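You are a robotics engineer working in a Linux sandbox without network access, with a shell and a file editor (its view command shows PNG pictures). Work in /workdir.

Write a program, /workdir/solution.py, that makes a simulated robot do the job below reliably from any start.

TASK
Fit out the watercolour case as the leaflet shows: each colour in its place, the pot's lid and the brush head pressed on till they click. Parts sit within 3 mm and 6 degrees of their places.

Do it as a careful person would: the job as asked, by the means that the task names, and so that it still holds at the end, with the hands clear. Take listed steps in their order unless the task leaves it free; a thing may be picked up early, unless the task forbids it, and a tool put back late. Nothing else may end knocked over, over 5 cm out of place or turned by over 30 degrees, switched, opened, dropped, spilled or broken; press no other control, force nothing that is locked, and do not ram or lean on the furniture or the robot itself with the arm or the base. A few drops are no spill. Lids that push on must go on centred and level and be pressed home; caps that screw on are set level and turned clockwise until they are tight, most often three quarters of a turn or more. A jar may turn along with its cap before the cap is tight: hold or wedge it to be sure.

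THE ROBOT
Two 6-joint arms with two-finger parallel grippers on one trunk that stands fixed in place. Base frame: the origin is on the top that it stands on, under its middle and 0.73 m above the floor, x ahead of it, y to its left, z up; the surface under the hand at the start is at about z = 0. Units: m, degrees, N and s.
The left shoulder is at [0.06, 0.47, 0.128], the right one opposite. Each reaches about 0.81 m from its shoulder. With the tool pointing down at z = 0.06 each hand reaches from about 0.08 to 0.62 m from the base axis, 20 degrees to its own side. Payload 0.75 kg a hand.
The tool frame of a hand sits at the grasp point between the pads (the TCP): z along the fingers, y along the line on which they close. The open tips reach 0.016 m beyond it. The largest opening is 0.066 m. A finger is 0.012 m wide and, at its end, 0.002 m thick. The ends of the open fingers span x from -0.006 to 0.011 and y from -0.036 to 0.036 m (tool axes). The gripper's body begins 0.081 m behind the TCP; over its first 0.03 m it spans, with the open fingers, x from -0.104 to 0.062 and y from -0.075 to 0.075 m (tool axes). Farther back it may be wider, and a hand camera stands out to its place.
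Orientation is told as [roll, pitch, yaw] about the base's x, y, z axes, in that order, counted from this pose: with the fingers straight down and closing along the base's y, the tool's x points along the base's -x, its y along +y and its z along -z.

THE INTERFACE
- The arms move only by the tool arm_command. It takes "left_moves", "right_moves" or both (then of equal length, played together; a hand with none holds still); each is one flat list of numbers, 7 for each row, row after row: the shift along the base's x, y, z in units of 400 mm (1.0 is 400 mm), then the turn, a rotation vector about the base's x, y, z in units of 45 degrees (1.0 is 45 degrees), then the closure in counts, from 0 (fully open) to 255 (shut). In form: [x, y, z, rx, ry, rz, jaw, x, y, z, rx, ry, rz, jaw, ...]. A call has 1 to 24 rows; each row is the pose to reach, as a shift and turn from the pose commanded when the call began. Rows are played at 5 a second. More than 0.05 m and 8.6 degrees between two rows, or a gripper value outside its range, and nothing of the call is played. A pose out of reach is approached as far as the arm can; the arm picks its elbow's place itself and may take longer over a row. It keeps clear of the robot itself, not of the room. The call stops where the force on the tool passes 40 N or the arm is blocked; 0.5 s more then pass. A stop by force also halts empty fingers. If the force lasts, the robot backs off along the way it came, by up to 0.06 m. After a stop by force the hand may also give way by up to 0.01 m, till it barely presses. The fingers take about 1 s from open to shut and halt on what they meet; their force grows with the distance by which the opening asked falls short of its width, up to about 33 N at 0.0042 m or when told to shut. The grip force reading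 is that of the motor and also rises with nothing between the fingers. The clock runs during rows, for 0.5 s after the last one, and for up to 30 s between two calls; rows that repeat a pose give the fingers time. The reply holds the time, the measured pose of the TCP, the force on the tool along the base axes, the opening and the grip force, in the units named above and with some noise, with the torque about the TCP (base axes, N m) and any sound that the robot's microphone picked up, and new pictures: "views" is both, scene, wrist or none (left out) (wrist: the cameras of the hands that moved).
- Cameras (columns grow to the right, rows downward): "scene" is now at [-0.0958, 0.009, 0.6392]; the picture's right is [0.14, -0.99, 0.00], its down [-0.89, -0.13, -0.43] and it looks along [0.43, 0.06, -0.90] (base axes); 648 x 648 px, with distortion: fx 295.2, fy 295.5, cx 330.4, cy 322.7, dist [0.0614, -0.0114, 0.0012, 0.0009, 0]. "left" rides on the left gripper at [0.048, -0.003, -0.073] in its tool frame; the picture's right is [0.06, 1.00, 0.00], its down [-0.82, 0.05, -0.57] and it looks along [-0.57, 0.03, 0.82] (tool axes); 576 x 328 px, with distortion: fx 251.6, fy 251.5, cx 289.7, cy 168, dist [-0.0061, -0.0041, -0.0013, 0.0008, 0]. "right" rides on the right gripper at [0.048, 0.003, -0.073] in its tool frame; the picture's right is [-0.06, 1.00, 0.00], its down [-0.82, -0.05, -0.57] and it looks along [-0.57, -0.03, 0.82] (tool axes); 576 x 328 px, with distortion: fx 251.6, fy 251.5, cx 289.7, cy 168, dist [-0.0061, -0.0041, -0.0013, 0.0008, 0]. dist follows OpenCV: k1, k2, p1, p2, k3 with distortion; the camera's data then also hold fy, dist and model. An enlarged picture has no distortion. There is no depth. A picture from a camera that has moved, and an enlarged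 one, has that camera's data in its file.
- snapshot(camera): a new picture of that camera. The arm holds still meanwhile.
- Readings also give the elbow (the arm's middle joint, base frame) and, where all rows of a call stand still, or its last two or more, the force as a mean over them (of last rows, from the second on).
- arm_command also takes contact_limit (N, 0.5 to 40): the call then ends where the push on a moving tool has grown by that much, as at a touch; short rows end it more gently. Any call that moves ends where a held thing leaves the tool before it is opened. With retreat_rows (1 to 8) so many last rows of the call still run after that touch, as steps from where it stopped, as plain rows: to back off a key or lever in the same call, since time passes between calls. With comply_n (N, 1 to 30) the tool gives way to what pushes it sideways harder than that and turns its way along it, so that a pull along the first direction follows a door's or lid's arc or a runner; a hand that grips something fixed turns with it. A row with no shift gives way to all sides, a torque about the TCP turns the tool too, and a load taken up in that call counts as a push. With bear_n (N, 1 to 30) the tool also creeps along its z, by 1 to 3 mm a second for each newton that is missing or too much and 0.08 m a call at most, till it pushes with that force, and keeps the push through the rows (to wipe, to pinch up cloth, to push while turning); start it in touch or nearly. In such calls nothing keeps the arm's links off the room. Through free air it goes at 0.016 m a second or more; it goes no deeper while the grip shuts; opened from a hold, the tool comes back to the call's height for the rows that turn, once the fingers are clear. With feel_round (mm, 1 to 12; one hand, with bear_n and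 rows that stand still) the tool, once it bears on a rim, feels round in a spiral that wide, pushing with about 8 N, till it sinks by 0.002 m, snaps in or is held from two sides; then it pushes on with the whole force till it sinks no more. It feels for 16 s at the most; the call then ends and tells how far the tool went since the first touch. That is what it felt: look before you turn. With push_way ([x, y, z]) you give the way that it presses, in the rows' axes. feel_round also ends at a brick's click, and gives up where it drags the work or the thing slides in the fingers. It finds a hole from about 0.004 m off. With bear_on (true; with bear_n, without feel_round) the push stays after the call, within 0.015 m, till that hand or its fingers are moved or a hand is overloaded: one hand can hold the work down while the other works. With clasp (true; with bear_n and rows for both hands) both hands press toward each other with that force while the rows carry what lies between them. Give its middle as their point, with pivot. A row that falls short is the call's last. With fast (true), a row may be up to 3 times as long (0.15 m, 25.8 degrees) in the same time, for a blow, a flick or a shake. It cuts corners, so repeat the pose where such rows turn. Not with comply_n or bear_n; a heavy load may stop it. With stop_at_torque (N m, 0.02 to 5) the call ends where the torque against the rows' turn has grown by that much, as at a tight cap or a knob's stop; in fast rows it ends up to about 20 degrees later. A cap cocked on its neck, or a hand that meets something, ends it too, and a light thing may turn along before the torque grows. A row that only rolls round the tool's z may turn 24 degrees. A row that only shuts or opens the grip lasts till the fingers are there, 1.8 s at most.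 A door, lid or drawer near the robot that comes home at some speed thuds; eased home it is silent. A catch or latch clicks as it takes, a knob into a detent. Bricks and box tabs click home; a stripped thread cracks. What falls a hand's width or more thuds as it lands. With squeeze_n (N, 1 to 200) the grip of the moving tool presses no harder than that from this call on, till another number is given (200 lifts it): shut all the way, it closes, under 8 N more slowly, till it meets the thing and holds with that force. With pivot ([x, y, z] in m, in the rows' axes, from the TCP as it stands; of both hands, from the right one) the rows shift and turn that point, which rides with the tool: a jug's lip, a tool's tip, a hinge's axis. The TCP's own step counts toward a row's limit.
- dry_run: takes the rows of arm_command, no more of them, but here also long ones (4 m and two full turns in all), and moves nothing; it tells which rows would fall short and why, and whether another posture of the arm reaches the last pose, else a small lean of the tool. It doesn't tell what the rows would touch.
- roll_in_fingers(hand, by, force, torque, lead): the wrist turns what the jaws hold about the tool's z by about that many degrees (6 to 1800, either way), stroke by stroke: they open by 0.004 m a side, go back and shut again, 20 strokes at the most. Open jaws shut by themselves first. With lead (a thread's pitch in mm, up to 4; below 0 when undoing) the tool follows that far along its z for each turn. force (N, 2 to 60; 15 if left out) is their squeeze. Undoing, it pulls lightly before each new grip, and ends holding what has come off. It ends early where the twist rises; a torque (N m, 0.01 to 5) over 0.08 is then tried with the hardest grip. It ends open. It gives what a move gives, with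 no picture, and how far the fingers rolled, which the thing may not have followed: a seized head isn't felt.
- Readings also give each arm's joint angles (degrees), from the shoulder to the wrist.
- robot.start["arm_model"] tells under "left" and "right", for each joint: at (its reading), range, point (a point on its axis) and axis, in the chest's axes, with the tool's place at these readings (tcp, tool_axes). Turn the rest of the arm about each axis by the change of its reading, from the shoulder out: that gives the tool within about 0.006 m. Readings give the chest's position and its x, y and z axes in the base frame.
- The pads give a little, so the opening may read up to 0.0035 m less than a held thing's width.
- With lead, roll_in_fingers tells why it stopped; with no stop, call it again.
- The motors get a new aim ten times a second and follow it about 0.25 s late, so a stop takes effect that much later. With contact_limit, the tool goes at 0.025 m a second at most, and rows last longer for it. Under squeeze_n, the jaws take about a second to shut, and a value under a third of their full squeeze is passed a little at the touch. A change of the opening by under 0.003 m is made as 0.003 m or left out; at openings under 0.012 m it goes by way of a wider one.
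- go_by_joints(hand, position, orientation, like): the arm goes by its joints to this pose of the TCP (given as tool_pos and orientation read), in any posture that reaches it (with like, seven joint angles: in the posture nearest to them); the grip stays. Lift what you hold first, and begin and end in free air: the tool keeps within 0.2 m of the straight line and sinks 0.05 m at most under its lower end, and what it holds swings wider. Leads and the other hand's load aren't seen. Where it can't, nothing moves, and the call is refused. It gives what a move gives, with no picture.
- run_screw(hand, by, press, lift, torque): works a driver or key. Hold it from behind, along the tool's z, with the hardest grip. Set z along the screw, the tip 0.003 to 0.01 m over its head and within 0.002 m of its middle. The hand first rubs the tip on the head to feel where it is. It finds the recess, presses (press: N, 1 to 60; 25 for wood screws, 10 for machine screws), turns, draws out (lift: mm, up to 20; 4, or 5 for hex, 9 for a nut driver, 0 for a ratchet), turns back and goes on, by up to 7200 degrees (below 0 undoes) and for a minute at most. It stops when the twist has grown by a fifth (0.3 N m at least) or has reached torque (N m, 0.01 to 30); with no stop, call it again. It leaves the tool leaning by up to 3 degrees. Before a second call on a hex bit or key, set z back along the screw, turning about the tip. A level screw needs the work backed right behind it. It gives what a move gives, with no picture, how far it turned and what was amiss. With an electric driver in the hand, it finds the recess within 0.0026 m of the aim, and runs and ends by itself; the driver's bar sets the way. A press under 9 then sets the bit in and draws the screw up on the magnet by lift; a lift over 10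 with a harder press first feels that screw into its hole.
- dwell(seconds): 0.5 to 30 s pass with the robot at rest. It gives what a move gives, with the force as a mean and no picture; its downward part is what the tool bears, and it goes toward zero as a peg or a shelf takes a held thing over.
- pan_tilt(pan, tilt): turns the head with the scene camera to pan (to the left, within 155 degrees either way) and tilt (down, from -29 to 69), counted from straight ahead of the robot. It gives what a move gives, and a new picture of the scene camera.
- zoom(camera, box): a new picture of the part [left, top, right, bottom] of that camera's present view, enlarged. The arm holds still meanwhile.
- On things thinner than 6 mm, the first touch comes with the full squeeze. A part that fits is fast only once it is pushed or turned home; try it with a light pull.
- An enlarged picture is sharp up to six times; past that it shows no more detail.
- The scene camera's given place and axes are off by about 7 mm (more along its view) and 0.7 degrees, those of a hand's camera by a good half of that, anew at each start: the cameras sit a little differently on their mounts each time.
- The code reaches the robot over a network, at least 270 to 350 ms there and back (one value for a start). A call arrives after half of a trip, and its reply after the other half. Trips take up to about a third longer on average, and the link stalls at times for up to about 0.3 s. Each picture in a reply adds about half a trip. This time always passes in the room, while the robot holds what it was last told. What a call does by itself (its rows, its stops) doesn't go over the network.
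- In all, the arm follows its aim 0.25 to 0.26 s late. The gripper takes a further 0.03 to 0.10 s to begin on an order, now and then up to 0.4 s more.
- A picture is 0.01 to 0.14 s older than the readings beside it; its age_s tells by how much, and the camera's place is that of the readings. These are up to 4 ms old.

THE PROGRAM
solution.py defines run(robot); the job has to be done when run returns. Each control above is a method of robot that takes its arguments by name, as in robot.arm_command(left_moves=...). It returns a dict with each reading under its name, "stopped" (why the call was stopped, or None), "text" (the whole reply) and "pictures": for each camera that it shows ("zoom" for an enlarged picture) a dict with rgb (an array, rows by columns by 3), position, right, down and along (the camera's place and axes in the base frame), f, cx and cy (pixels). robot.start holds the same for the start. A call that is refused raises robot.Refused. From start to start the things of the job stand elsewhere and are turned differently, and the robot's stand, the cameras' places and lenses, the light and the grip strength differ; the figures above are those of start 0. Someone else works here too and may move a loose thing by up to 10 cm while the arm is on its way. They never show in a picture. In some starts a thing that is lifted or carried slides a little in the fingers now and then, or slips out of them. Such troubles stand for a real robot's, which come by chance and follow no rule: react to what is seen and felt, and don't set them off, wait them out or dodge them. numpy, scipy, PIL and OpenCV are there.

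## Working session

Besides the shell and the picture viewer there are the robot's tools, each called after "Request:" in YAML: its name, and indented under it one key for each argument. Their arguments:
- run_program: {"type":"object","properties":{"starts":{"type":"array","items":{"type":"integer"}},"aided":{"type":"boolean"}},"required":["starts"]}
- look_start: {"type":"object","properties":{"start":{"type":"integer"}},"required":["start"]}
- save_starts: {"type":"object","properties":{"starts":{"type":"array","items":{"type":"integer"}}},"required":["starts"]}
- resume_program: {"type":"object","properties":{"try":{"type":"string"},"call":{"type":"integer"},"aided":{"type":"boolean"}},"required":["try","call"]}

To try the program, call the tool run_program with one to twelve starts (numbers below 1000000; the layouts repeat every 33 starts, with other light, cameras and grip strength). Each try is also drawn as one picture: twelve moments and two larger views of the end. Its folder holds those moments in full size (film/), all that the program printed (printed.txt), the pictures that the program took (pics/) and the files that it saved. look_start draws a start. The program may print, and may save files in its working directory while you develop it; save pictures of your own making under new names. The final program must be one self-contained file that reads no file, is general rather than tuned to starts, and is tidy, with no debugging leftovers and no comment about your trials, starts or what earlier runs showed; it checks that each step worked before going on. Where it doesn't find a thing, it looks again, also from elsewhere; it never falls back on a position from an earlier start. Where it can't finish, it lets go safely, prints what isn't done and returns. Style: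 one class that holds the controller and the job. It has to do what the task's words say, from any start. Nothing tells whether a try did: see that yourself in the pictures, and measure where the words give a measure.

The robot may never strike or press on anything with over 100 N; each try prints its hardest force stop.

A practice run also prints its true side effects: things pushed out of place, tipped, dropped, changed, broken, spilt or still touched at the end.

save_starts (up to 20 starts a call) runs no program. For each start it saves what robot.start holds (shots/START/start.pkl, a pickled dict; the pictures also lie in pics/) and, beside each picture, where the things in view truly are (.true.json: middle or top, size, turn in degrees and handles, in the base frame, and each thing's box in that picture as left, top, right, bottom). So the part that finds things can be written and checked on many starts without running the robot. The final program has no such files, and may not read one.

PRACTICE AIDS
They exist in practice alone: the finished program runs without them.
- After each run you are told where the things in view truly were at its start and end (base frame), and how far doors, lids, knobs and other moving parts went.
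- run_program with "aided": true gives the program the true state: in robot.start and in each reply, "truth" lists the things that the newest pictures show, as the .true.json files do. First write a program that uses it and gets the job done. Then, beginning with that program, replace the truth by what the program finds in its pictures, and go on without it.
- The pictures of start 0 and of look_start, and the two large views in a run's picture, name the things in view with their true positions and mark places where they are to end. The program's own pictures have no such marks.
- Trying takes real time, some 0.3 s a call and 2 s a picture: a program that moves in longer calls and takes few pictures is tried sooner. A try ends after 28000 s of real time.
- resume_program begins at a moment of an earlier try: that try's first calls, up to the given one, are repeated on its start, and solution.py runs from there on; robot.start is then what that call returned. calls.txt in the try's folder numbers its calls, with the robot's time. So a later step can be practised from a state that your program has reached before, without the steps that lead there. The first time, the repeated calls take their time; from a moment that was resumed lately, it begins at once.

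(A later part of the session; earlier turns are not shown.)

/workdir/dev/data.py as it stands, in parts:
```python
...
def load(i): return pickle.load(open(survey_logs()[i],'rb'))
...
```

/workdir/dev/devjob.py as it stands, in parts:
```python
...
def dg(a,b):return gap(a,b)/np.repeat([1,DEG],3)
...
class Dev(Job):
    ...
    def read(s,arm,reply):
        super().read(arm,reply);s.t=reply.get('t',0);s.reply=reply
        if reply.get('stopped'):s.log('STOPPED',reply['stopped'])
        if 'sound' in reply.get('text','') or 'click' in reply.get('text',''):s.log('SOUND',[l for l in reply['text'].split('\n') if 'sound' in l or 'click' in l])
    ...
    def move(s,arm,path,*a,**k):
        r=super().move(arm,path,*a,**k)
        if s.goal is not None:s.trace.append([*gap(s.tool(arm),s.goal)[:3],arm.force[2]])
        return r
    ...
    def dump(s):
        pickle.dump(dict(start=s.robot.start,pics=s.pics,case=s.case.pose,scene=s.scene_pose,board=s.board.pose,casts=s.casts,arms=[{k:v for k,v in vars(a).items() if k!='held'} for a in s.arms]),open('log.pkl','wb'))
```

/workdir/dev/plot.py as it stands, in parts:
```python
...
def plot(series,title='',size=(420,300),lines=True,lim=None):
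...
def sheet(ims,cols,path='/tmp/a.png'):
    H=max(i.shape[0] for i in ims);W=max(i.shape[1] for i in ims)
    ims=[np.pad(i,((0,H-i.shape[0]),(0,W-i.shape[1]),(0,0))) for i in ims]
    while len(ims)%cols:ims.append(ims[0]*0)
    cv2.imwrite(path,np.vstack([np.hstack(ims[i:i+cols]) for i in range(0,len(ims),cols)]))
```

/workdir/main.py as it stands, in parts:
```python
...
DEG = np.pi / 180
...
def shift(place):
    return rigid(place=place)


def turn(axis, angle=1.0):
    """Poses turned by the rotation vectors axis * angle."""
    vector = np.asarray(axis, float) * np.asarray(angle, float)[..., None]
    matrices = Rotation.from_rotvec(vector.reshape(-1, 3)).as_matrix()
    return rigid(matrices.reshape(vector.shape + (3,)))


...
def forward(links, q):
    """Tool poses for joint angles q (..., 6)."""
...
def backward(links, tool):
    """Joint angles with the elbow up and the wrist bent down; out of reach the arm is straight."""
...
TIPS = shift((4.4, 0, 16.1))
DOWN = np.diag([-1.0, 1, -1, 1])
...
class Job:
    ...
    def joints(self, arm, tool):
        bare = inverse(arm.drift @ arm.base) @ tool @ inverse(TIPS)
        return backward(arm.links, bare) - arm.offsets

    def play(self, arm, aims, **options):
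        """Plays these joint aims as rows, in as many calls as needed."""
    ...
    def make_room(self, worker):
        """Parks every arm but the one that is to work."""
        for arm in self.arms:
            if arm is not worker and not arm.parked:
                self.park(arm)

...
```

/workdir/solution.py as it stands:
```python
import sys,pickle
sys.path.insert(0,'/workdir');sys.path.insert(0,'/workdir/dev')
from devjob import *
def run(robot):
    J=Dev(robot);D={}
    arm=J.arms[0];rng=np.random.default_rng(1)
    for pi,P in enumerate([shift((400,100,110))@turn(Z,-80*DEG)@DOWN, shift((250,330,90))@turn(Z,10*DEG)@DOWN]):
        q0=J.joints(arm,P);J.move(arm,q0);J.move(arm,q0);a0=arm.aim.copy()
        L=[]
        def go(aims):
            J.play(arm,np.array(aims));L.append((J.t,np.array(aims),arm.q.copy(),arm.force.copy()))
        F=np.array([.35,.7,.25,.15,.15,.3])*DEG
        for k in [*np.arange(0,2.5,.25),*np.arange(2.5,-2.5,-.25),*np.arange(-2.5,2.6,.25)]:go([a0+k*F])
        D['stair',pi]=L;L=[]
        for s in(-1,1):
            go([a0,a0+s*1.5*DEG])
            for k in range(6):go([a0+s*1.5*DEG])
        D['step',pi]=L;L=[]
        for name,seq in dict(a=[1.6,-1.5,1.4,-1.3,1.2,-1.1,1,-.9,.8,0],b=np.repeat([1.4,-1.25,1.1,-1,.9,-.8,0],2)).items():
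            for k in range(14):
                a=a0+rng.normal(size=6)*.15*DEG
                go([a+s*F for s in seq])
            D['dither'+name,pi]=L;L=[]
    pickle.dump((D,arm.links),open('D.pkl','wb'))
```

```bash
cd /workdir && cat dev/plot.py; python3 -c "import matplotlib; print(matplotlib.__version__)"; cat > /tmp/h.py <<'EOF'
import sys,pickle
sys.path.insert(0,'/workdir');sys.path.insert(0,'/workdir/dev')
from devjob import *
D,links=pickle.load(open('runs/016_start1/D.pkl','rb'))
for pi in (0,1):
    L=D['stair',pi];a0=L[0][1][-1];print('pose',pi,a0/DEG)
    for t,a,q,f in L[::1 if pi==0 else 3]:print('%.1f'%t,(a[-1]-a0)/DEG,(q-a0)/DEG,f)
    for t,a,q,f in D['step',pi]:print('%.1f'%t,(a[-1]-q)/DEG)
    for n in 'ab':
        E=np.array([a[-1]-q for t,a,q,f in D['dither'+n,pi]]);print(n,E.mean(0)/DEG,(E.std(0)/DEG*10))
        P=np.array([dg(forward(links,a[-1]-E.mean(0))@TIPS,forward(links,q)@TIPS) for t,a,q,f in D['dither'+n,pi]]);print('   tool err',P.std(0))
EOF
python3 /tmp/h.py
```

```text
import numpy as np,cv2
COL=[(200,0,0),(0,150,0),(0,0,220),(200,120,0),(150,0,150),(0,150,150),(0,0,0)]
def plot(series,title='',size=(420,300),lines=True,lim=None):
    W,H=size;im=np.full((H,W,3),255,np.uint8)
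    xs=np.concatenate([np.asarray(s[0],float) for s in series]);ys=np.concatenate([np.asarray(s[1],float) for s in series])
    x0,x1,y0,y1=lim or (xs.min(),xs.max()+1e-9,ys.min(),ys.max()+1e-9)
    f=lambda x,y:(int(35+(x-x0)/(x1-x0)*(W-45)),int(H-20-(y-y0)/(y1-y0)*(H-40)))
    for t in np.linspace(y0,y1,5):
        cv2.line(im,f(x0,t),f(x1,t),(220,220,220));cv2.putText(im,f'{t:.3g}',(0,f(x0,t)[1]),0,.35,(0,0,0))
    for t in np.linspace(x0,x1,5):
        cv2.line(im,f(t,y0),f(t,y1),(220,220,220));cv2.putText(im,f'{t:.3g}',(f(t,y0)[0]-10,H-5),0,.35,(0,0,0))
    for i,(x,y) in enumerate(series):
        P=[f(a,b) for a,b in zip(x,y)]
        for p in P:cv2.circle(im,p,2,COL[i%7][::-1],-1)
        if lines:cv2.polylines(im,[np.array(P)],False,COL[i%7][::-1])
    cv2.putText(im,title,(40,12),0,.45,(0,0,0));return im
def sheet(ims,cols,path='/tmp/a.png'):
    H=max(i.shape[0] for i in ims);W=max(i.shape[1] for i in ims)
    ims=[np.pad(i,((0,H-i.shape[0]),(0,W-i.shape[1]),(0,0))) for i in ims]
    while len(ims)%cols:ims.append(ims[0]*0)
    cv2.imwrite(path,np.vstack([np.hstack(ims[i:i+cols]) for i in range(0,len(ims),cols)]))
pose 0 [-48.31  30.52  62.77   0.9   84.19  31.87]
5.4 [0. 0. 0. 0. 0. 0.] [ 0.67  1.15  1.14 -1.01  0.06  0.7 ] [-0.01  0.47 -3.72]
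6.4 [0.09 0.18 0.06 0.04 0.04 0.08] [ 0.65  1.13  1.   -1.01  0.22  0.68] [-1.   2.5 -3.5]
7.4 [0.18 0.35 0.13 0.07 0.07 0.15] [ 0.62  1.07  0.97 -0.98  0.18  0.65] [-0.5 -0.2 -1.7]
8.4 [0.26 0.52 0.19 0.11 0.11 0.22] [ 0.63  1.05  0.98 -0.98  0.18  0.66] [-1.4  2.1 -1.6]
9.4 [0.35 0.7  0.25 0.15 0.15 0.3 ] [ 0.61  1.11  0.85 -0.92  0.33  0.63] [-0.1 -0.4 -1.2]
10.4 [0.44 0.88 0.31 0.19 0.19 0.38] [ 0.69  1.09  0.76 -0.93  0.81  0.71] [-7.2  6.9 -2. ]
11.4 [0.52 1.05 0.38 0.22 0.22 0.45] [ 0.75  1.07  0.79 -0.93  0.44  0.77] [ 1.  -1.2  1.3]
12.4 [0.61 1.23 0.44 0.26 0.26 0.52] [ 0.79  1.28  0.77 -0.88  0.68  0.81] [-4.4  3.4 -0.5]
13.4 [0.7 1.4 0.5 0.3 0.3 0.6] [ 0.88  1.25  0.87 -0.9   0.4   0.9 ] [ 0.9 -1.6  2.2]
14.4 [0.79 1.57 0.56 0.34 0.34 0.68] [ 0.87  1.51  0.79 -0.74  0.47  0.88] [-1.   0.8  1.5]
15.4 [0.88 1.75 0.62 0.37 0.38 0.75] [ 0.98  1.58  0.8  -0.68  0.47  0.98] [-0.1 -1.1  3.1]
16.4 [0.79 1.57 0.56 0.34 0.34 0.68] [ 0.98  1.69  0.86 -0.66  0.88  0.97] [-6.3  6.3 -1.3]
17.4 [0.7 1.4 0.5 0.3 0.3 0.6] [ 0.98  1.69  0.85 -0.8   0.86  0.99] [-5.3  4.1 -0.5]
18.4 [0.61 1.23 0.44 0.26 0.26 0.52] [ 1.    1.75  0.71 -0.86  0.86  1.02] [-4.1  3.9 -1.8]
19.4 [0.52 1.05 0.38 0.22 0.22 0.45] [ 1.02  1.63  0.74 -0.85  0.59  0.94] [ 0.4 -0.6 -0.1]
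20.4 [0.44 0.88 0.31 0.19 0.19 0.38] [ 1.03  1.64  0.72 -0.88  0.74  1.05] [-3.6  3.5 -3.1]
21.4 [0.35 0.7  0.25 0.15 0.15 0.3 ] [ 1.    1.66  0.64 -0.8   0.75  1.01] [-2.2  4.2 -2.5]
22.3 [0.26 0.52 0.19 0.11 0.11 0.22] [ 1.03  1.74  0.26 -1.1   0.76  0.97] [ 0.5 -1.  -1.5]
23.3 [0.18 0.35 0.13 0.07 0.07 0.15] [ 1.01  1.64  0.4  -1.1   0.73  0.95] [-1.1  1.8 -3.8]
24.3 [0.09 0.18 0.06 0.04 0.04 0.08] [ 0.81  1.61  0.36 -1.12  0.56  0.75] [ 1.9 -0.8 -2.7]
25.3 [0. 0. 0. 0. 0. 0.] [ 0.72  1.66  0.17 -1.12  0.71  0.56] [ 4.  -4.1 -1.5]
26.3 [-0.09 -0.18 -0.06 -0.04 -0.04 -0.08] [ 0.6   1.53  0.32 -1.12  0.69  0.45] [ 1.4 -1.1 -4.1]
27.3 [-0.18 -0.35 -0.13 -0.08 -0.07 -0.15] [ 0.55  1.33  0.15 -1.12  0.69  0.39] [ 1.8 -1.2 -3.3]
28.3 [-0.26 -0.52 -0.19 -0.11 -0.11 -0.22] [ 0.51  1.08  0.17 -1.16  0.49  0.36] [ 2.6 -2.  -1.6]
29.3 [-0.35 -0.7  -0.25 -0.15 -0.15 -0.3 ] [ 0.37  0.92  0.19 -1.16  0.63  0.22] [ 2.5 -1.  -3. ]
30.3 [-0.44 -0.88 -0.31 -0.19 -0.19 -0.38] [ 0.29  0.75  0.19 -1.2   0.35  0.24] [ 3.5 -2.4 -2. ]
31.3 [-0.52 -1.05 -0.38 -0.22 -0.22 -0.45] [ 0.08  0.43  0.27 -1.19  0.22  0.02] [ 3.4 -2.5 -1.5]
32.3 [-0.61 -1.23 -0.44 -0.26 -0.26 -0.52] [ 0.05  0.44 -0.21 -1.15  0.56 -0.02] [-0.9  1.1 -3.7]
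33.3 [-0.7 -1.4 -0.5 -0.3 -0.3 -0.6] [-0.02  0.09 -0.2  -1.18  0.09 -0.1 ] [ 6.3 -5.4 -0.8]
34.3 [-0.79 -1.57 -0.56 -0.34 -0.34 -0.68] [-0.17  0.02 -0.37 -1.15  0.56 -0.25] [ 0.6  0.7 -2.4]
35.2 [-0.88 -1.75 -0.62 -0.37 -0.38 -0.75] [-0.28 -0.33 -0.49 -1.22  0.13 -0.37] [ 6.5 -6.5  0.5]
36.2 [-0.79 -1.57 -0.56 -0.34 -0.34 -0.68] [-0.3  -0.42 -0.36 -1.19 -0.04 -0.4 ] [ 5.8 -6.3 -0.3]
37.2 [-0.7 -1.4 -0.5 -0.3 -0.3 -0.6] [-0.3  -0.41 -0.42 -1.28  0.06 -0.29] [ 2.3 -2.2 -0.6]
38.2 [-0.61 -1.23 -0.44 -0.26 -0.26 -0.52] [-0.31 -0.35 -0.59 -1.31  0.31 -0.29] [ 2.2 -1.9 -0.5]
39.2 [-0.52 -1.05 -0.38 -0.22 -0.22 -0.45] [-0.31 -0.42 -0.21 -1.28 -0.15 -0.29] [ 5.6 -5.9  1.5]
40.2 [-0.44 -0.88 -0.31 -0.19 -0.19 -0.38] [-0.27 -0.37 -0.29 -1.25  0.34 -0.15] [ 0.3 -2.  -0.2]
41.2 [-0.35 -0.7  -0.25 -0.15 -0.15 -0.3 ] [-0.23 -0.42 -0.22 -1.34  0.37 -0.11] [-2.2  0.6  0.1]
42.2 [-0.26 -0.52 -0.19 -0.11 -0.11 -0.22] [-0.14 -0.44 -0.16 -1.26  0.28 -0.02] [ 0.  -0.7  1.4]
43.2 [-0.18 -0.35 -0.13 -0.08 -0.07 -0.15] [-0.08 -0.38 -0.22 -1.16  0.44  0.13] [-0.5 -0.5  2.4]
44.2 [-0.09 -0.18 -0.06 -0.04 -0.04 -0.08] [ 0.01 -0.34 -0.03 -1.16  0.22  0.23] [ 1.3 -2.   3.1]
45.2 [0. 0. 0. 0. 0. 0.] [ 0.03  0.09  0.04 -0.82  0.45  0.23] [-2.5  3.5  0. ]
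46.2 [0.09 0.18 0.06 0.04 0.04 0.08] [ 0.08  0.05  0.14 -0.88  0.3   0.28] [-1.1 -0.2  1.4]
47.2 [0.18 0.35 0.13 0.07 0.07 0.15] [ 0.39  0.42  0.08 -1.01  0.55  0.71] [-2.6  1.1  1.4]
48.2 [0.26 0.52 0.19 0.11 0.11 0.22] [ 0.42  0.67  0.02 -0.93  0.66  0.64] [-2.3  2.   0.7]
49.2 [0.35 0.7  0.25 0.15 0.15 0.3 ] [ 0.43  0.62  0.36 -0.9   0.22  0.65] [ 1.9 -2.8  3.2]
50.2 [0.44 0.88 0.31 0.19 0.19 0.38] [ 0.72  0.84  0.41 -1.03  0.51  0.65] [-1.9  1.8  0.7]
51.2 [0.52 1.05 0.38 0.22 0.22 0.45] [ 0.68  1.01  0.37 -0.83  0.5   0.6 ] [-1.2  0.3  1. ]
52.2 [0.61 1.23 0.44 0.26 0.26 0.52] [ 0.71  1.11  0.57 -0.81  0.42  0.63] [ 1.4 -2.1  2.9]
53.3 [0.7 1.4 0.5 0.3 0.3 0.6] [ 0.91  1.2   0.67 -0.93  0.43  0.83] [-0.4  0.2  2.4]
54.4 [0.79 1.57 0.56 0.34 0.34 0.68] [ 1.    1.7   0.69 -0.86  0.92  0.92] [-4.1  4.3 -0.6]
55.3 [0.88 1.75 0.62 0.37 0.38 0.75] [ 1.02  1.86  0.52 -0.8   1.02  0.93] [-3.   2.4  1.4]
56.7 [-0.62 -2.03  0.33  0.98 -1.12 -0.63]
57.7 [-0.63 -1.83  0.31  1.02 -0.86 -0.63]
58.7 [-0.63 -1.85  0.39  1.02 -0.93 -0.62]
59.7 [-0.64 -1.79  0.42  1.07 -0.93 -0.64]
60.7 [-0.61 -1.74  0.4   0.98 -0.9  -0.59]
61.7 [-0.6  -1.76  0.47  0.98 -0.95 -0.58]
62.7 [-0.62 -1.69  0.36  1.03 -0.83 -0.61]
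63.9 [-0.41  0.14  0.04  1.2  -0.17 -0.42]
64.9 [-0.41  0.15 -0.05  1.14 -0.16 -0.51]
65.9 [-0.44  0.13 -0.06  1.22 -0.19 -0.55]
66.9 [-0.42  0.07 -0.    1.17 -0.27 -0.53]
67.9 [-0.42  0.16 -0.24  1.17 -0.11 -0.53]
68.9 [-0.41  0.17 -0.3   1.17 -0.07 -0.52]
69.9 [-0.41 -0.01 -0.21  1.08 -0.29 -0.51]
a [-0.43 -0.94 -0.21  1.01 -0.59 -0.48] [0.47 1.52 2.19 0.6  2.36 1.11]
   tool err [0.73 0.54 1.39 0.18 0.16 0.12]
b [-0.35 -0.72 -0.23  1.1  -0.42 -0.49] [0.91 1.01 1.86 0.71 1.77 1.21]
   tool err [0.77 0.6  1.26 0.15 0.16 0.12]
pose 1 [-35.22 -15.42 131.98  -0.15  64.72 -45.15]
165.1 [0. 0. 0. 0. 0. 0.] [-0.31 -1.64  0.52  0.15  0.26 -0.28] [ 0.09 -0.88  2.67]
168.2 [0.26 0.52 0.19 0.11 0.11 0.22] [-0.21 -1.03  0.6   0.15  0.28 -0.07] [-0.1 -1.4  2.8]
171.2 [0.52 1.05 0.38 0.22 0.22 0.45] [ 0.25 -0.31  0.6   0.24  0.33  0.35] [ 0.3 -1.4  3.7]
174.2 [0.79 1.58 0.56 0.34 0.34 0.68] [0.38 0.11 0.8  0.17 0.49 0.53] [ 0.1 -0.7  2.5]
177.2 [0.7 1.4 0.5 0.3 0.3 0.6] [0.39 0.58 0.87 0.41 0.72 0.45] [-0.3 -0.4  0.2]
180.1 [0.44 0.87 0.31 0.19 0.19 0.38] [0.44 0.42 0.83 0.17 0.43 0.5 ] [ 2.5 -1.5 -1.4]
183.1 [0.18 0.35 0.12 0.07 0.07 0.15] [ 0.19 -0.28  0.85  0.23  0.48  0.01] [ 1.4 -0.4 -3.3]
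186.1 [-0.09 -0.17 -0.06 -0.04 -0.04 -0.08] [-0.03 -0.68  0.72  0.06  0.44 -0.25] [ 0.2  0.9 -2.1]
189.1 [-0.35 -0.7  -0.25 -0.15 -0.15 -0.3 ] [-0.51 -1.29  0.59  0.06  0.05 -0.84] [ 0.5  0.2 -2.1]
192.1 [-0.61 -1.23 -0.44 -0.26 -0.26 -0.52] [-0.44 -1.66  0.35 -0.16  0.02 -0.68] [ 2.6  0.2 -2.1]
195.1 [-0.88 -1.75 -0.63 -0.37 -0.38 -0.75] [-0.97 -2.24  0.19 -0.06 -0.02 -1.15] [ 1.1  0.1 -3.5]
198.1 [-0.61 -1.23 -0.44 -0.26 -0.26 -0.52] [-1.05 -2.35  0.14 -0.06  0.   -1.13] [-1.1  0.1 -0.8]
201.1 [-0.35 -0.7  -0.25 -0.15 -0.15 -0.3 ] [-0.94 -2.12  0.17  0.17  0.11 -1.02] [0.1 0.1 2.1]
204.2 [-0.09 -0.17 -0.06 -0.04 -0.04 -0.08] [-0.74 -1.51  0.16  0.07  0.28 -0.78] [-0.3 -1.   2.7]
207.2 [0.18 0.35 0.12 0.07 0.07 0.15] [-0.32 -0.89  0.22  0.15  0.24 -0.38] [-0.1 -1.5  1.9]
210.2 [0.44 0.87 0.31 0.19 0.19 0.38] [-0.03 -0.53  0.52  0.15  0.28  0.01] [-0.4 -1.1  2.5]
213.2 [0.7 1.4 0.5 0.3 0.3 0.6] [0.18 0.26 0.49 0.4  0.58 0.24] [-0.7 -1.4  2.4]
216.6 [-0.07  0.57 -0.33 -0.35 -1.01  0.15]
217.6 [ 0.02  0.73 -0.34 -0.37 -0.73  0.23]
218.6 [ 0.02  0.71 -0.3  -0.37 -0.75  0.23]
219.6 [-0.02  0.76 -0.32 -0.3  -0.7   0.16]
220.6 [ 0.05  0.78 -0.33 -0.38 -0.66  0.26]
221.6 [ 0.06  0.78 -0.3  -0.38 -0.68  0.17]
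222.6 [ 0.05  0.77 -0.28 -0.38 -0.7   0.16]
223.8 [ 0.42  1.6   0.    0.15 -0.32  0.43]
224.8 [ 0.46  1.62 -0.11  0.07 -0.3   0.5 ]
225.8 [ 0.4   1.58 -0.1   0.14 -0.34  0.4 ]
226.7 [ 0.45  1.51 -0.08  0.07 -0.36  0.49]
227.7 [ 0.45  1.53 -0.12  0.07 -0.34  0.48]
228.7 [ 0.44  1.55 -0.16  0.07 -0.32  0.48]
229.7 [ 0.44  1.56 -0.2   0.07 -0.3   0.47]
a [ 0.27  0.84 -0.45 -0.15 -0.43  0.47] [1.57 0.93 0.96 0.91 1.01 2.08]
   tool err [0.67 0.53 0.65 0.04 0.14 0.12]
b [ 0.28  1.02 -0.47 -0.12 -0.38  0.44] [0.95 1.02 0.65 0.73 0.87 1.62]
   tool err [0.57 0.36 0.38 0.05 0.12 0.1 ]Traceback (most recent call last):
  File "<string>", line 1, in <module>
    import matplotlib; print(matplotlib.__version__)
    ^^^^^^^^^^^^^^^^^
ModuleNotFoundError: No module named 'matplotlib'
```

```bash
cd /workdir && sed -n 1,12p runs/016_start1/calls.txt | cut -c1-300; cat > /tmp/h.py <<'EOF'
import sys,pickle
sys.path.insert(0,'/workdir');sys.path.insert(0,'/workdir/dev')
from devjob import *
D,links=pickle.load(open('runs/016_start1/D.pkl','rb'))
L=D['stair',0];a0=L[0][1][-1]
for t,a,q,f in L[:22]+D['step',0]:print('%.1f'%t,dg(forward(links,q),forward(links,a[-1])),f)
EOF
python3 /tmp/h.py; grep -n "sleep\|dwell" -r runs/00[4-9]*/solution.py | cut -c1-200 | head
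```

```text
1 3.2 s arm_command
2 4.4 s arm_command
3 5.4 s arm_command
4 6.4 s arm_command
5 7.4 s arm_command
6 8.4 s arm_command
7 9.4 s arm_command
8 10.4 s arm_command
9 11.4 s arm_command
10 12.4 s arm_command
11 13.4 s arm_command
12 14.4 s arm_command
5.4 [ -1.28   5.04 -16.26   1.08   2.31   0.05] [-0.01  0.47 -3.72]
6.4 [ -1.84   4.08 -13.46   0.85   2.16   0.04] [-1.   2.5 -3.5]
7.4 [ -2.18   2.91 -10.86   0.54   1.89   0.03] [-0.5 -0.2 -1.7]
8.4 [-2.62  2.14 -8.86  0.3   1.73  0.02] [-1.4  2.1 -1.6]
9.4 [-3.06  1.26 -6.87  0.17  1.59  0.02] [-0.1 -0.4 -1.2]
10.4 [-3.89  1.78 -4.28  0.2   1.69  0.01] [-7.2  6.9 -2. ]
11.4 [-3.11  0.39 -2.39 -0.29  1.28  0.  ] [ 1.  -1.2  1.3]
12.4 [-3.62  0.49 -2.31 -0.16  1.39 -0.  ] [-4.4  3.4 -0.5]
13.4 [-3.13 -0.41 -0.62 -0.57  1.1  -0.01] [ 0.9 -1.6  2.2]
14.4 [-3.13 -1.02 -0.65 -0.51  0.99 -0.01] [-1.   0.8  1.5]
15.4 [-2.72 -1.13  0.53 -0.64  0.85 -0.02] [-0.1 -1.1  3.1]
16.4 [-3.43  1.08 -2.65  0.03  1.39 -0.  ] [-6.3  6.3 -1.3]
17.4 [-3.33  1.59 -4.42  0.15  1.63  0.  ] [-5.3  4.1 -0.5]
18.4 [-2.52  2.09 -6.11  0.28  1.77  0.01] [-4.1  3.9 -1.8]
19.4 [-1.41  2.49 -7.09  0.25  1.68  0.11] [ 0.4 -0.6 -0.1]
20.4 [-1.29  3.68 -8.98  0.56  1.95  0.02] [-3.6  3.5 -3.1]
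21.4 [ -0.66   4.36 -10.57   0.81   2.01   0.03] [-2.2  4.2 -2.5]
22.3 [  0.18   3.64 -11.26   0.63   2.2    0.13] [ 0.5 -1.  -1.5]
23.3 [  0.22   4.71 -12.96   0.86   2.35   0.13] [-1.1  1.8 -3.8]
24.3 [ -0.24   3.78 -14.46   0.91   2.37   0.14] [ 1.9 -0.8 -2.7]
25.3 [ -0.18   3.94 -15.76   1.14   2.53   0.24] [ 4.  -4.1 -1.5]
26.3 [ -0.82   4.49 -17.26   1.38   2.68   0.25] [ 1.4 -1.1 -4.1]
56.7 [  0.55   2.83 -16.99   1.55   2.53  -0.  ] [ 2.7 -3.2 -2.7]
57.7 [  1.05   2.23 -15.19   1.18   2.27   0.01] [ 3.53 -3.91 -1.78]
58.7 [  1.05   2.13 -14.89   1.18   2.27   0.01] [ 3.47 -3.72 -1.37]
59.7 [  1.05   2.03 -14.19   1.09   2.25   0.01] [ 3.55 -3.84 -1.29]
60.7 [  1.05   2.03 -13.89   1.1    2.15   0.02] [ 3.38 -3.72 -1.44]
61.7 [  1.05   1.93 -13.69   1.1    2.15   0.02] [ 3.26 -3.72 -1.45]
62.7 [  1.05   1.93 -13.59   1.     2.13   0.02] [ 3.2  -3.9  -1.25]
63.9 [-0.74 -0.11  1.32 -0.83  0.87  0.12] [-0.7 -1.3  2.2]
64.9 [-0.84  0.29  0.92 -0.73  0.89  0.02] [ 0.83 -1.    2.45]
65.9 [-0.94  0.39  0.72 -0.75  0.99  0.03] [ 0.34 -0.85  2.49]
66.9 [-0.94  0.49  0.52 -0.65  1.01  0.03] [ 0.11 -0.48  2.06]
67.9 [-1.24  0.79  0.02 -0.65  1.01  0.03] [ 0.02 -0.24  1.94]
68.9 [-1.34  0.79 -0.18 -0.65  1.01  0.03] [ 0.1  -0.16  1.79]
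69.9 [-1.44  1.29 -1.18 -0.37  1.15  0.04] [-3.79  3.98  0.26]
```

```bash
cd /workdir && cat > solution.py <<'EOF'
import sys,pickle
sys.path.insert(0,'/workdir');sys.path.insert(0,'/workdir/dev')
from devjob import *
def run(robot):
    J=Dev(robot);D={}
    arm=J.arms[0];rng=np.random.default_rng(1)
    P=shift((400,100,110))@turn(Z,-80*DEG)@DOWN
    q0=J.joints(arm,P);J.move(arm,q0);J.move(arm,q0);a0=arm.aim.copy()
    def rec(k,r):
        J.read(arm,r);D.setdefault(k,[]).append((r['t'],arm.aim.copy(),arm.q.copy(),np.array(r['left_joint angles']),np.array(r['left_contact_force']),np.array(r['left_moment']),r['left_tool_pos'],r['left_orientation']))
    def cart(d):
        arm.aim=backward(arm.links,shift(d)@forward(arm.links,arm.aim))
        return robot.arm_command(left_moves=[*(np.array(d)/400).tolist(),0,0,0,0],views='none')
    for k in range(16):rec('dwell',robot.dwell(seconds=.5))
    for k in range(16):rec('same',cart((0,0,0)))
    for k in range(24):rec('up',cart((0,0,.7)))
    for k in range(10):rec('dwell2',robot.dwell(seconds=.5))
    for k in range(30):rec('down',cart((0,0,-.7)))
    for k in range(10):rec('dwell3',robot.dwell(seconds=.5))
    pickle.dump((D,arm.links),open('D.pkl','wb'))
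    print(J.reply['text'])
EOF
```

```text
(no output)
```

Request:
run_program:
  starts: [1]
  aided: true

```text
start 1: the program ran to its end; ended at 121 s after 108 calls; force stops 0; side effects: none; picture: runs/017_start1/film.png
truly, at the start (base frame, m): pan carrier middle [0.471, -0.199, 0.018], turned 82.0 degrees; pan carrier middle [0.405, -0.183, 0.018], turned -90.0 degrees; yellow paint pan middle [0.34, 0.5, 0.015], turned -145.0 degrees; orange paint pan middle [0.205, 0.328, 0.019], turned 159.0 degrees; red paint pan middle [0.539, 0.415, 0.007], turned 172.0 degrees; pink paint pan middle [0.242, 0.513, 0.007], turned 30.0 degrees; purple paint pan middle [0.389, 0.467, 0.019], turned 173.0 degrees; blue paint pan middle [0.389, 0.349, 0.019], turned -96.0 degrees; teal paint pan middle [0.221, 0.396, 0.019], turned 170.0 degrees; green paint pan middle [0.291, 0.453, 0.019], turned 76.0 degrees; beige paint pan middle [0.324, 0.26, 0.019], turned 42.0 degrees; brown paint pan middle [0.435, 0.471, 0.019], turned 10.0 degrees; grey paint pan middle [0.49, 0.406, 0.019], turned 25.0 degrees; black paint pan middle [0.163, 0.222, 0.007], turned 93.0 degrees; mixing dish middle [0.32, -0.135, 0.021], turned -169.0 degrees; blotting block middle [0.206, 0.141, 0.023], turned -31.0 degrees
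truly, at the end (base frame, m): pan carrier middle [0.471, -0.199, 0.018], turned 82.0 degrees; pan carrier middle [0.405, -0.183, 0.018], turned -90.0 degrees; yellow paint pan middle [0.34, 0.5, 0.015], turned -145.0 degrees; orange paint pan middle [0.205, 0.328, 0.019], turned 159.0 degrees; red paint pan middle [0.539, 0.415, 0.007], turned 172.0 degrees; pink paint pan middle [0.242, 0.513, 0.007], turned 30.0 degrees; purple paint pan middle [0.389, 0.467, 0.019], turned 173.0 degrees; blue paint pan middle [0.389, 0.349, 0.019], turned -96.0 degrees; teal paint pan middle [0.221, 0.396, 0.019], turned 170.0 degrees; green paint pan middle [0.291, 0.453, 0.019], turned 76.0 degrees; beige paint pan middle [0.324, 0.26, 0.019], turned 42.0 degrees; brown paint pan middle [0.435, 0.471, 0.019], turned 10.0 degrees; grey paint pan middle [0.49, 0.406, 0.019], turned 25.0 degrees; black paint pan middle [0.163, 0.222, 0.007], turned 93.0 degrees; mixing dish middle [0.32, -0.135, 0.021], turned -169.0 degrees; blotting block middle [0.206, 0.141, 0.023], turned -31.0 degrees
t: 120.5
left_tool_pos: [0.4016, 0.0911, 0.1316]
left_orientation: [0.7, -1.4, -80.3]
left_contact_force: [1.2, -0.6, 1.2]
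left_mean force: [1.28, -1.2, 0.86]
left_moment: [0.04, 0.06, 0.01]
left_width: 0.0659
left_grip_force: 0.0
left_joint angles: [47.9, 31.1, 0.0, 63.3, 0.2, 84.1, -32.5]
left_elbow: [0.1981, 0.317, 0.354]
right_tool_pos: [0.2867, -0.0087, 0.2256]
right_orientation: [-1.4, 0.6, 0.6]
right_contact_force: [-0.4, 1.5, 0.6]
right_mean force: [-0.15, 0.23, -0.2]
right_moment: [-0.02, -0.04, -0.04]
right_width: 0.0659
right_grip_force: 0.0
right_joint angles: [63.9, 40.0, 0.0, 29.5, -0.1, 112.1, 63.2]
right_elbow: [0.1651, -0.2559, 0.3201]
chest position: [-0.0, -0.0, 0.1283]
chest axes: [[1.0, 0.0, 0.0], [0.0, 1.0, 0.0], [0.0, 0.0, 1.0]]
head pan, tilt: [12.6, 58.7]
```

```bash
cd /workdir && cat > /tmp/h.py <<'EOF'
import sys,pickle
sys.path.insert(0,'/workdir');sys.path.insert(0,'/workdir/dev')
from devjob import *
np.set_printoptions(precision=1)
D,links=pickle.load(open('runs/017_start1/D.pkl','rb'))
p0=np.array(D['dwell'][0][6])
for k,L in D.items():
    print(k)
    for t,a,q,j,f,m,p,o in L[::2 if 'dwell' in k or k=='same' else 1]:print('%.0f'%t,j[[0,1,3,4,5,6]],(np.array(p)-p0)*1000,f.round(),(m*10).round())
EOF
python3 /tmp/h.py
```

```text
dwell
6 [ 47.6  31.7  64.    0.2  84.4 -32.5] [0. 0. 0.] [-0. -1. -4.] [ 0.  1. -0.]
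8 [ 47.6  31.7  63.9   0.2  84.4 -32.5] [ 0.2 -0.4  0.9] [ 0.  0. -3.] [0. 0. 0.]
11 [ 47.6  31.6  63.8   0.2  84.4 -32.5] [ 0.1 -1.   1.9] [ 1. -1. -2.] [ 0.  0. -0.]
13 [ 47.7  31.5  63.8   0.2  84.4 -32.5] [ 0.2 -1.2  2.7] [ 1. -1. -2.] [1. 0. 0.]
16 [ 47.7  31.5  63.7   0.2  84.4 -32.5] [ 0.3 -1.5  3.3] [ 1. -2. -2.] [-0.  0.  0.]
18 [ 47.7  31.5  63.7   0.2  84.4 -32.5] [ 0.7 -1.6  4. ] [ 1. -1. -3.] [ 0. -0.  0.]
21 [ 47.7  31.4  63.7   0.2  84.4 -32.5] [ 0.4 -1.6  4.5] [ 2. -2. -1.] [0. 0. 0.]
24 [ 47.7  31.4  63.6   0.2  84.4 -32.5] [ 0.2 -1.5  5.1] [ 2. -0. -1.] [0. 0. 0.]
same
26 [ 47.7  31.3  63.6   0.2  84.4 -32.5] [ 0.2 -1.6  5.5] [ 2. -2. -0.] [0. 0. 0.]
28 [ 47.7  31.3  63.6   0.2  84.4 -32.5] [ 0.5 -2.   5.9] [ 2. -2. -0.] [ 0. -0. -0.]
30 [ 47.7  31.3  63.6   0.2  84.4 -32.5] [ 0.5 -2.1  6.2] [ 2. -2. -1.] [0. 0. 0.]
32 [ 47.7  31.3  63.6   0.2  84.4 -32.5] [ 0.5 -2.   6.4] [ 2. -2. -0.] [0. 0. 0.]
34 [ 47.7  31.2  63.5   0.2  84.4 -32.5] [ 0.5 -2.1  6.7] [ 1. -2. -0.] [0. 0. 0.]
36 [ 47.7  31.2  63.5   0.2  84.4 -32.5] [ 0.5 -2.3  6.9] [ 1. -1. -1.] [-0.  0.  0.]
38 [ 47.7  31.2  63.5   0.2  84.4 -32.5] [ 0.5 -2.4  7.1] [ 1. -2. -1.] [-0.  0.  0.]
40 [ 47.7  31.2  63.5   0.2  84.4 -32.5] [ 0.5 -2.4  7.3] [ 2. -2. -0.] [-0. -0.  0.]
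up
42 [ 47.7  31.2  63.5   0.2  84.5 -32.5] [ 0.2 -1.9  7.7] [-1.  2. -2.] [-0. -0.  0.]
43 [ 47.8  31.2  63.1   0.2  84.9 -32.5] [ 0.2 -2.3  9.8] [-5.  6. -2.] [-1. -1. -0.]
44 [ 47.8  31.2  63.    0.2  84.9 -32.5] [ 0.3 -2.4 10. ] [-4.  4. -2.] [-0. -0. -0.]
45 [ 47.8  31.2  62.9   0.2  85.2 -32.5] [ 0.2 -2.3 10.5] [-3.  4. -4.] [-0. -0. -0.]
46 [ 47.8  31.2  62.9   0.2  85.2 -32.5] [ 0.1 -2.3 10.8] [-4.  4. -3.] [-0. -0.  0.]
47 [ 47.8  31.2  62.6   0.2  85.4 -32.5] [ 0.  -2.4 11.8] [-3.  5. -3.] [-0.  0.  0.]
48 [ 47.8  31.2  62.4   0.2  85.6 -32.5] [ 0.  -2.4 12.9] [-4.  4. -3.] [-1. -0. -0.]
49 [ 47.8  31.2  62.4   0.2  85.6 -32.5] [ 0.1 -2.5 13.2] [-3.  4. -3.] [-0. -1. -0.]
50 [ 47.8  31.2  62.2   0.2  85.7 -32.5] [ 0.4 -2.9 14.1] [-3.  5. -3.] [-0. -0. -0.]
51 [ 47.8  31.2  62.    0.2  85.9 -32.5] [ 0.3 -2.8 14.8] [-4.  4. -4.] [-1. -0. -0.]
52 [ 47.8  31.2  62.    0.2  86.  -32.5] [ 0.2 -2.7 15. ] [-2.  3. -3.] [-0. -0.  0.]
53 [ 47.8  31.2  62.    0.2  86.2 -32.5] [-0.2 -2.3 15.2] [-2.  3. -3.] [-0. -1.  0.]
54 [ 47.8  31.2  61.9   0.2  86.3 -32.5] [-0.1 -2.5 16. ] [-3.  4. -4.] [-1. -1. -0.]
55 [ 47.8  31.2  61.7   0.2  86.4 -32.5] [ 0.  -2.5 16.8] [-3.  4. -3.] [-0. -0.  0.]
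56 [ 47.8  31.2  61.5   0.2  86.6 -32.5] [ 0.  -2.6 17.7] [-4.  5. -3.] [-1. -0. -1.]
57 [ 47.8  31.2  61.3   0.2  86.8 -32.5] [ 0.1 -2.8 18.7] [-4.  4. -4.] [-0. -1. -0.]
58 [ 47.8  31.2  61.1   0.2  87.  -32.5] [ 0.2 -2.8 19.8] [-3.  5. -4.] [-0. -0. -0.]
59 [ 47.8  31.2  60.8   0.2  87.2 -32.5] [ 0.4 -3.2 21.5] [-4.  5. -3.] [-0. -0. -0.]
60 [ 47.8  31.2  60.7   0.2  87.2 -32.5] [ 0.5 -3.3 21.7] [-4.  5. -3.] [-1. -1. -1.]
61 [ 47.8  31.2  60.7   0.2  87.3 -32.5] [ 0.4 -3.2 21.9] [-3.  3. -4.] [-0. -0. -0.]
62 [ 47.8  31.2  60.6   0.2  87.5 -32.5] [ 0.1 -3.  22.5] [-3.  4. -3.] [-0. -1.  0.]
63 [ 47.8  31.2  60.3   0.2  87.7 -32.5] [ 0.3 -3.5 24.1] [-4.  5. -3.] [-1. -0. -0.]
64 [ 47.8  31.2  60.2   0.2  87.8 -32.5] [ 0.2 -3.4 24.3] [-4.  4. -3.] [-1. -1.  0.]
65 [ 47.8  31.2  60.2   0.2  87.8 -32.5] [ 0.3 -3.5 24.5] [-2.  3. -2.] [-0. -0. -0.]
dwell2
66 [ 47.8  31.2  60.2   0.2  87.8 -32.5] [ 0.2 -3.2 24.7] [-2.  4. -3.] [-0. -1. -0.]
69 [ 47.9  31.2  60.1   0.2  87.8 -32.5] [ 0.3 -3.4 25.2] [-2.  2. -3.] [-0. -0. -0.]
71 [ 47.9  31.2  60.    0.2  87.8 -32.5] [ 0.4 -3.8 25.5] [-2.  3. -2.] [-1. -0. -0.]
74 [ 47.9  31.2  60.    0.2  87.8 -32.5] [ 0.4 -3.9 25.9] [-1.  2. -2.] [-1. -0. -0.]
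76 [ 47.9  31.2  59.9   0.2  87.8 -32.5] [ 0.5 -4.  26.2] [-1.  0. -2.] [-0. -0. -0.]
down
79 [ 47.9  31.2  59.9   0.2  87.9 -32.5] [ 0.9 -4.1 26.7] [-3.  4. -1.] [ 0.  0. -0.]
80 [ 47.9  31.1  59.9   0.2  87.8 -32.5] [ 0.9 -4.2 26.7] [ 1. -0. -0.] [0. 0. 0.]
81 [ 47.9  31.1  59.9   0.2  87.6 -32.5] [ 1.3 -4.6 26.7] [ 3. -3.  1.] [ 1.  1. -0.]
82 [ 47.9  31.1  59.9   0.2  87.5 -32.5] [ 1.3 -4.7 26.6] [ 1. -1.  1.] [0. 1. 0.]
83 [ 47.9  31.1  59.9   0.2  87.5 -32.5] [ 1.3 -4.7 26.6] [ 1. -0.  1.] [ 0.  1. -0.]
84 [ 47.9  31.1  59.9   0.2  87.4 -32.5] [ 1.6 -5.1 26.6] [0. 0. 2.] [ 0.  1. -0.]
85 [ 47.9  31.1  60.2   0.2  87.1 -32.5] [ 1.7 -5.5 25.2] [ 4. -4.  2.] [ 1.  1. -0.]
86 [ 47.9  31.1  60.2   0.2  87.1 -32.5] [ 1.7 -5.4 25. ] [ 2. -3.  2.] [ 0.  0. -0.]
87 [ 47.9  31.1  60.4   0.2  86.9 -32.5] [ 1.8 -5.4 24.5] [ 4. -4.  2.] [1. 1. 0.]
88 [ 47.9  31.1  60.5   0.2  86.8 -32.5] [ 1.8 -5.4 24. ] [ 3. -4.  3.] [0. 1. 0.]
89 [ 47.9  31.1  60.6   0.2  86.7 -32.5] [ 1.9 -5.6 23.6] [ 4. -4.  2.] [ 1.  1. -0.]
90 [ 47.9  31.1  60.7   0.2  86.6 -32.5] [ 1.9 -5.6 23.1] [ 4. -4.  3.] [ 1.  0. -0.]
91 [ 47.9  31.1  60.7   0.2  86.6 -32.5] [ 1.9 -5.4 23.1] [ 2. -3.  1.] [ 1.  0. -0.]
92 [ 47.9  31.1  61.    0.2  86.3 -32.5] [ 1.8 -5.1 21.6] [ 4. -3.  2.] [1. 0. 0.]
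93 [ 47.9  31.1  61.    0.2  86.2 -32.5] [ 1.9 -5.2 21.4] [ 1. -3.  2.] [1. 0. 0.]
94 [ 47.9  31.1  61.5   0.2  85.9 -32.5] [ 1.5 -5.  19. ] [ 4. -5.  1.] [1. 1. 0.]
95 [ 47.9  31.1  61.5   0.2  85.9 -32.5] [ 1.5 -5.  18.8] [ 3. -2.  1.] [1. 1. 0.]
96 [ 47.9  31.1  61.6   0.2  85.7 -32.5] [ 1.8 -5.2 18.5] [ 3. -3.  3.] [0. 0. 0.]
97 [ 47.9  31.1  61.6   0.2  85.6 -32.5] [ 1.8 -5.3 18. ] [ 4. -3.  4.] [0. 0. 0.]
98 [ 47.9  31.1  61.9   0.2  85.3 -32.5] [ 1.9 -5.3 17. ] [ 3. -3.  2.] [0. 1. 0.]
99 [ 47.9  31.1  62.1   0.2  85.1 -32.5] [ 1.8 -5.1 16. ] [ 2. -4.  2.] [ 1.  1. -0.]
100 [ 47.9  31.1  62.5   0.2  85.  -32.5] [ 1.1 -4.4 14. ] [ 4. -5.  2.] [ 1.  0. -0.]
101 [ 47.9  31.   62.5   0.2  84.8 -32.5] [ 1.2 -4.4 13.6] [ 4. -4.  3.] [0. 0. 0.]
102 [ 47.9  31.   62.7   0.2  84.7 -32.5] [ 1.  -4.3 12.8] [ 4. -4.  2.] [ 0.  0. -0.]
103 [ 47.9  31.   62.8   0.2  84.7 -32.5] [ 1.1 -4.4 12.7] [ 2. -2.  1.] [ 1.  1. -0.]
104 [ 47.9  31.   62.8   0.2  84.6 -32.5] [ 1.  -4.4 12.6] [ 2. -3.  1.] [ 0.  0. -0.]
105 [ 47.9  31.   62.8   0.2  84.5 -32.5] [ 1.2 -4.7 12.5] [ 2. -2.  1.] [0. 0. 0.]
106 [ 47.9  31.   63.    0.2  84.4 -32.5] [ 1.1 -4.5 11.2] [ 4. -5.  2.] [ 1.  1. -0.]
107 [ 47.9  31.   63.1   0.2  84.4 -32.5] [ 1.1 -4.5 11. ] [ 4. -5.  2.] [ 0.  1. -0.]
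108 [ 47.9  31.   63.1   0.2  84.2 -32.5] [ 1.4 -4.9 10.9] [ 3. -4.  2.] [ 0.  1. -0.]
dwell3
109 [ 47.9  31.   63.1   0.2  84.2 -32.5] [ 1.3 -4.8 10.7] [ 2. -3.  2.] [ 1.  0. -0.]
112 [ 47.9  31.   63.2   0.2  84.2 -32.5] [ 1.1 -4.7 10.2] [ 2. -2.  2.] [ 1.  0. -0.]
114 [ 47.9  31.   63.2   0.2  84.1 -32.5] [ 0.9 -4.6  9.9] [ 1. -2.  1.] [ 0.  0. -0.]
117 [ 47.9  31.   63.3   0.2  84.1 -32.5] [ 0.7 -4.5  9.7] [ 2. -2.  2.] [ 0.  0. -0.]
119 [ 47.9  31.   63.3   0.2  84.1 -32.5] [ 0.6 -4.4  9.5] [ 2. -2.  2.] [ 0. -0. -0.]
```

```bash
cd /workdir && cat > solution.py <<'EOF'
import sys,pickle
sys.path.insert(0,'/workdir');sys.path.insert(0,'/workdir/dev')
from devjob import *
def run(robot):
    J=Dev(robot);D={}
    J.make_room(None)
    arm=J.arms[0];rng=np.random.default_rng(1)
    W=np.array([.7,1.3,.7,.5,.45,.6])*DEG
    for pi,P in enumerate([shift((400,100,130))@turn(Z,-80*DEG)@DOWN, shift((280,300,130))@turn(Z,10*DEG)@DOWN]):
        q0=J.joints(arm,P);J.move(arm,q0);J.move(arm,q0);robot.dwell(seconds=30);J.read(arm,robot.dwell(seconds=30));sag=arm.aim-arm.q
        L=[]
        for k in range(170):
            d=rng.uniform(-1,1,6)*W
            d=np.where((np.abs(arm.q-q0)>1.0*DEG)&((arm.q-q0)*d>0),-d,d)
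            a=arm.q+sag+d;q=arm.q.copy()
            J.play(arm,a[None]);q1=arm.q.copy();J.read(arm,robot.dwell(seconds=2.5))
            L.append((a,q,q1,arm.q.copy(),arm.force.copy()))
        D[pi]=(sag,np.array([l[:4] for l in L]))
    pickle.dump((D,arm.links),open('D.pkl','wb'))
EOF
cat > /tmp/h.py <<'EOF'
import sys,pickle
sys.path.insert(0,'/workdir');sys.path.insert(0,'/workdir/dev')
from devjob import *
from plot import *
D,links=pickle.load(open(sys.argv[1]+'/D.pkl','rb'))
ims=[]
for pi,(sag,A) in D.items():
    A=A/DEG;print(sag/DEG)
    for j in range(6):
        a,q,q1,q2=A[:,:,j].T
        ims.append(plot([(a-q-sag[j]/DEG,q1-q),(a-q1-sag[j]/DEG,(q2-q1))],f'pose {pi} joint {j}',(400,290),lines=False))
sheet(ims,3)
EOF
```

```text
(no output)
```

Request:
run_program:
  starts: [1]
  aided: true

```text
start 1: the program ran to its end; ended at 1604 s after 692 calls; force stops 0; side effects: none; picture: runs/018_start1/film.png
truly, at the start (base frame, m): pan carrier middle [0.471, -0.199, 0.018], turned 82.0 degrees; pan carrier middle [0.405, -0.183, 0.018], turned -90.0 degrees; yellow paint pan middle [0.34, 0.5, 0.015], turned -145.0 degrees; orange paint pan middle [0.205, 0.328, 0.019], turned 159.0 degrees; red paint pan middle [0.539, 0.415, 0.007], turned 172.0 degrees; pink paint pan middle [0.242, 0.513, 0.007], turned 30.0 degrees; purple paint pan middle [0.389, 0.467, 0.019], turned 173.0 degrees; blue paint pan middle [0.389, 0.349, 0.019], turned -96.0 degrees; teal paint pan middle [0.221, 0.396, 0.019], turned 170.0 degrees; green paint pan middle [0.291, 0.453, 0.019], turned 76.0 degrees; beige paint pan middle [0.324, 0.26, 0.019], turned 42.0 degrees; brown paint pan middle [0.435, 0.471, 0.019], turned 10.0 degrees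; grey paint pan middle [0.49, 0.406, 0.019], turned 25.0 degrees; black paint pan middle [0.163, 0.222, 0.007], turned 93.0 degrees; mixing dish middle [0.32, -0.135, 0.021], turned -169.0 degrees; blotting block middle [0.206, 0.141, 0.023], turned -31.0 degrees
truly, at the end (base frame, m): pan carrier middle [0.471, -0.199, 0.018], turned 82.0 degrees; pan carrier middle [0.405, -0.183, 0.018], turned -90.0 degrees; yellow paint pan middle [0.34, 0.5, 0.015], turned -145.0 degrees; orange paint pan middle [0.205, 0.328, 0.019], turned 159.0 degrees; red paint pan middle [0.539, 0.415, 0.007], turned 172.0 degrees; pink paint pan middle [0.242, 0.513, 0.007], turned 30.0 degrees; purple paint pan middle [0.389, 0.467, 0.019], turned 173.0 degrees; blue paint pan middle [0.389, 0.349, 0.019], turned -96.0 degrees; teal paint pan middle [0.221, 0.396, 0.019], turned 170.0 degrees; green paint pan middle [0.291, 0.453, 0.019], turned 76.0 degrees; beige paint pan middle [0.324, 0.26, 0.019], turned 42.0 degrees; brown paint pan middle [0.435, 0.471, 0.019], turned 10.0 degrees; black paint pan middle [0.163, 0.222, 0.007], turned 93.0 degrees; mixing dish middle [0.32, -0.135, 0.021], turned -169.0 degrees; blotting block middle [0.206, 0.141, 0.023], turned -31.0 degrees; water pot middle [0.317, -0.23, 0.036], turned -153.0 degrees
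```

```bash
cd /workdir && python3 /tmp/h.py runs/018_start1
```

```text
[ 0.16 -1.77  0.06 -0.09 -0.1   0.25]
[ 0.16 -0.17 -0.69  0.01  0.16 -0.01]
```

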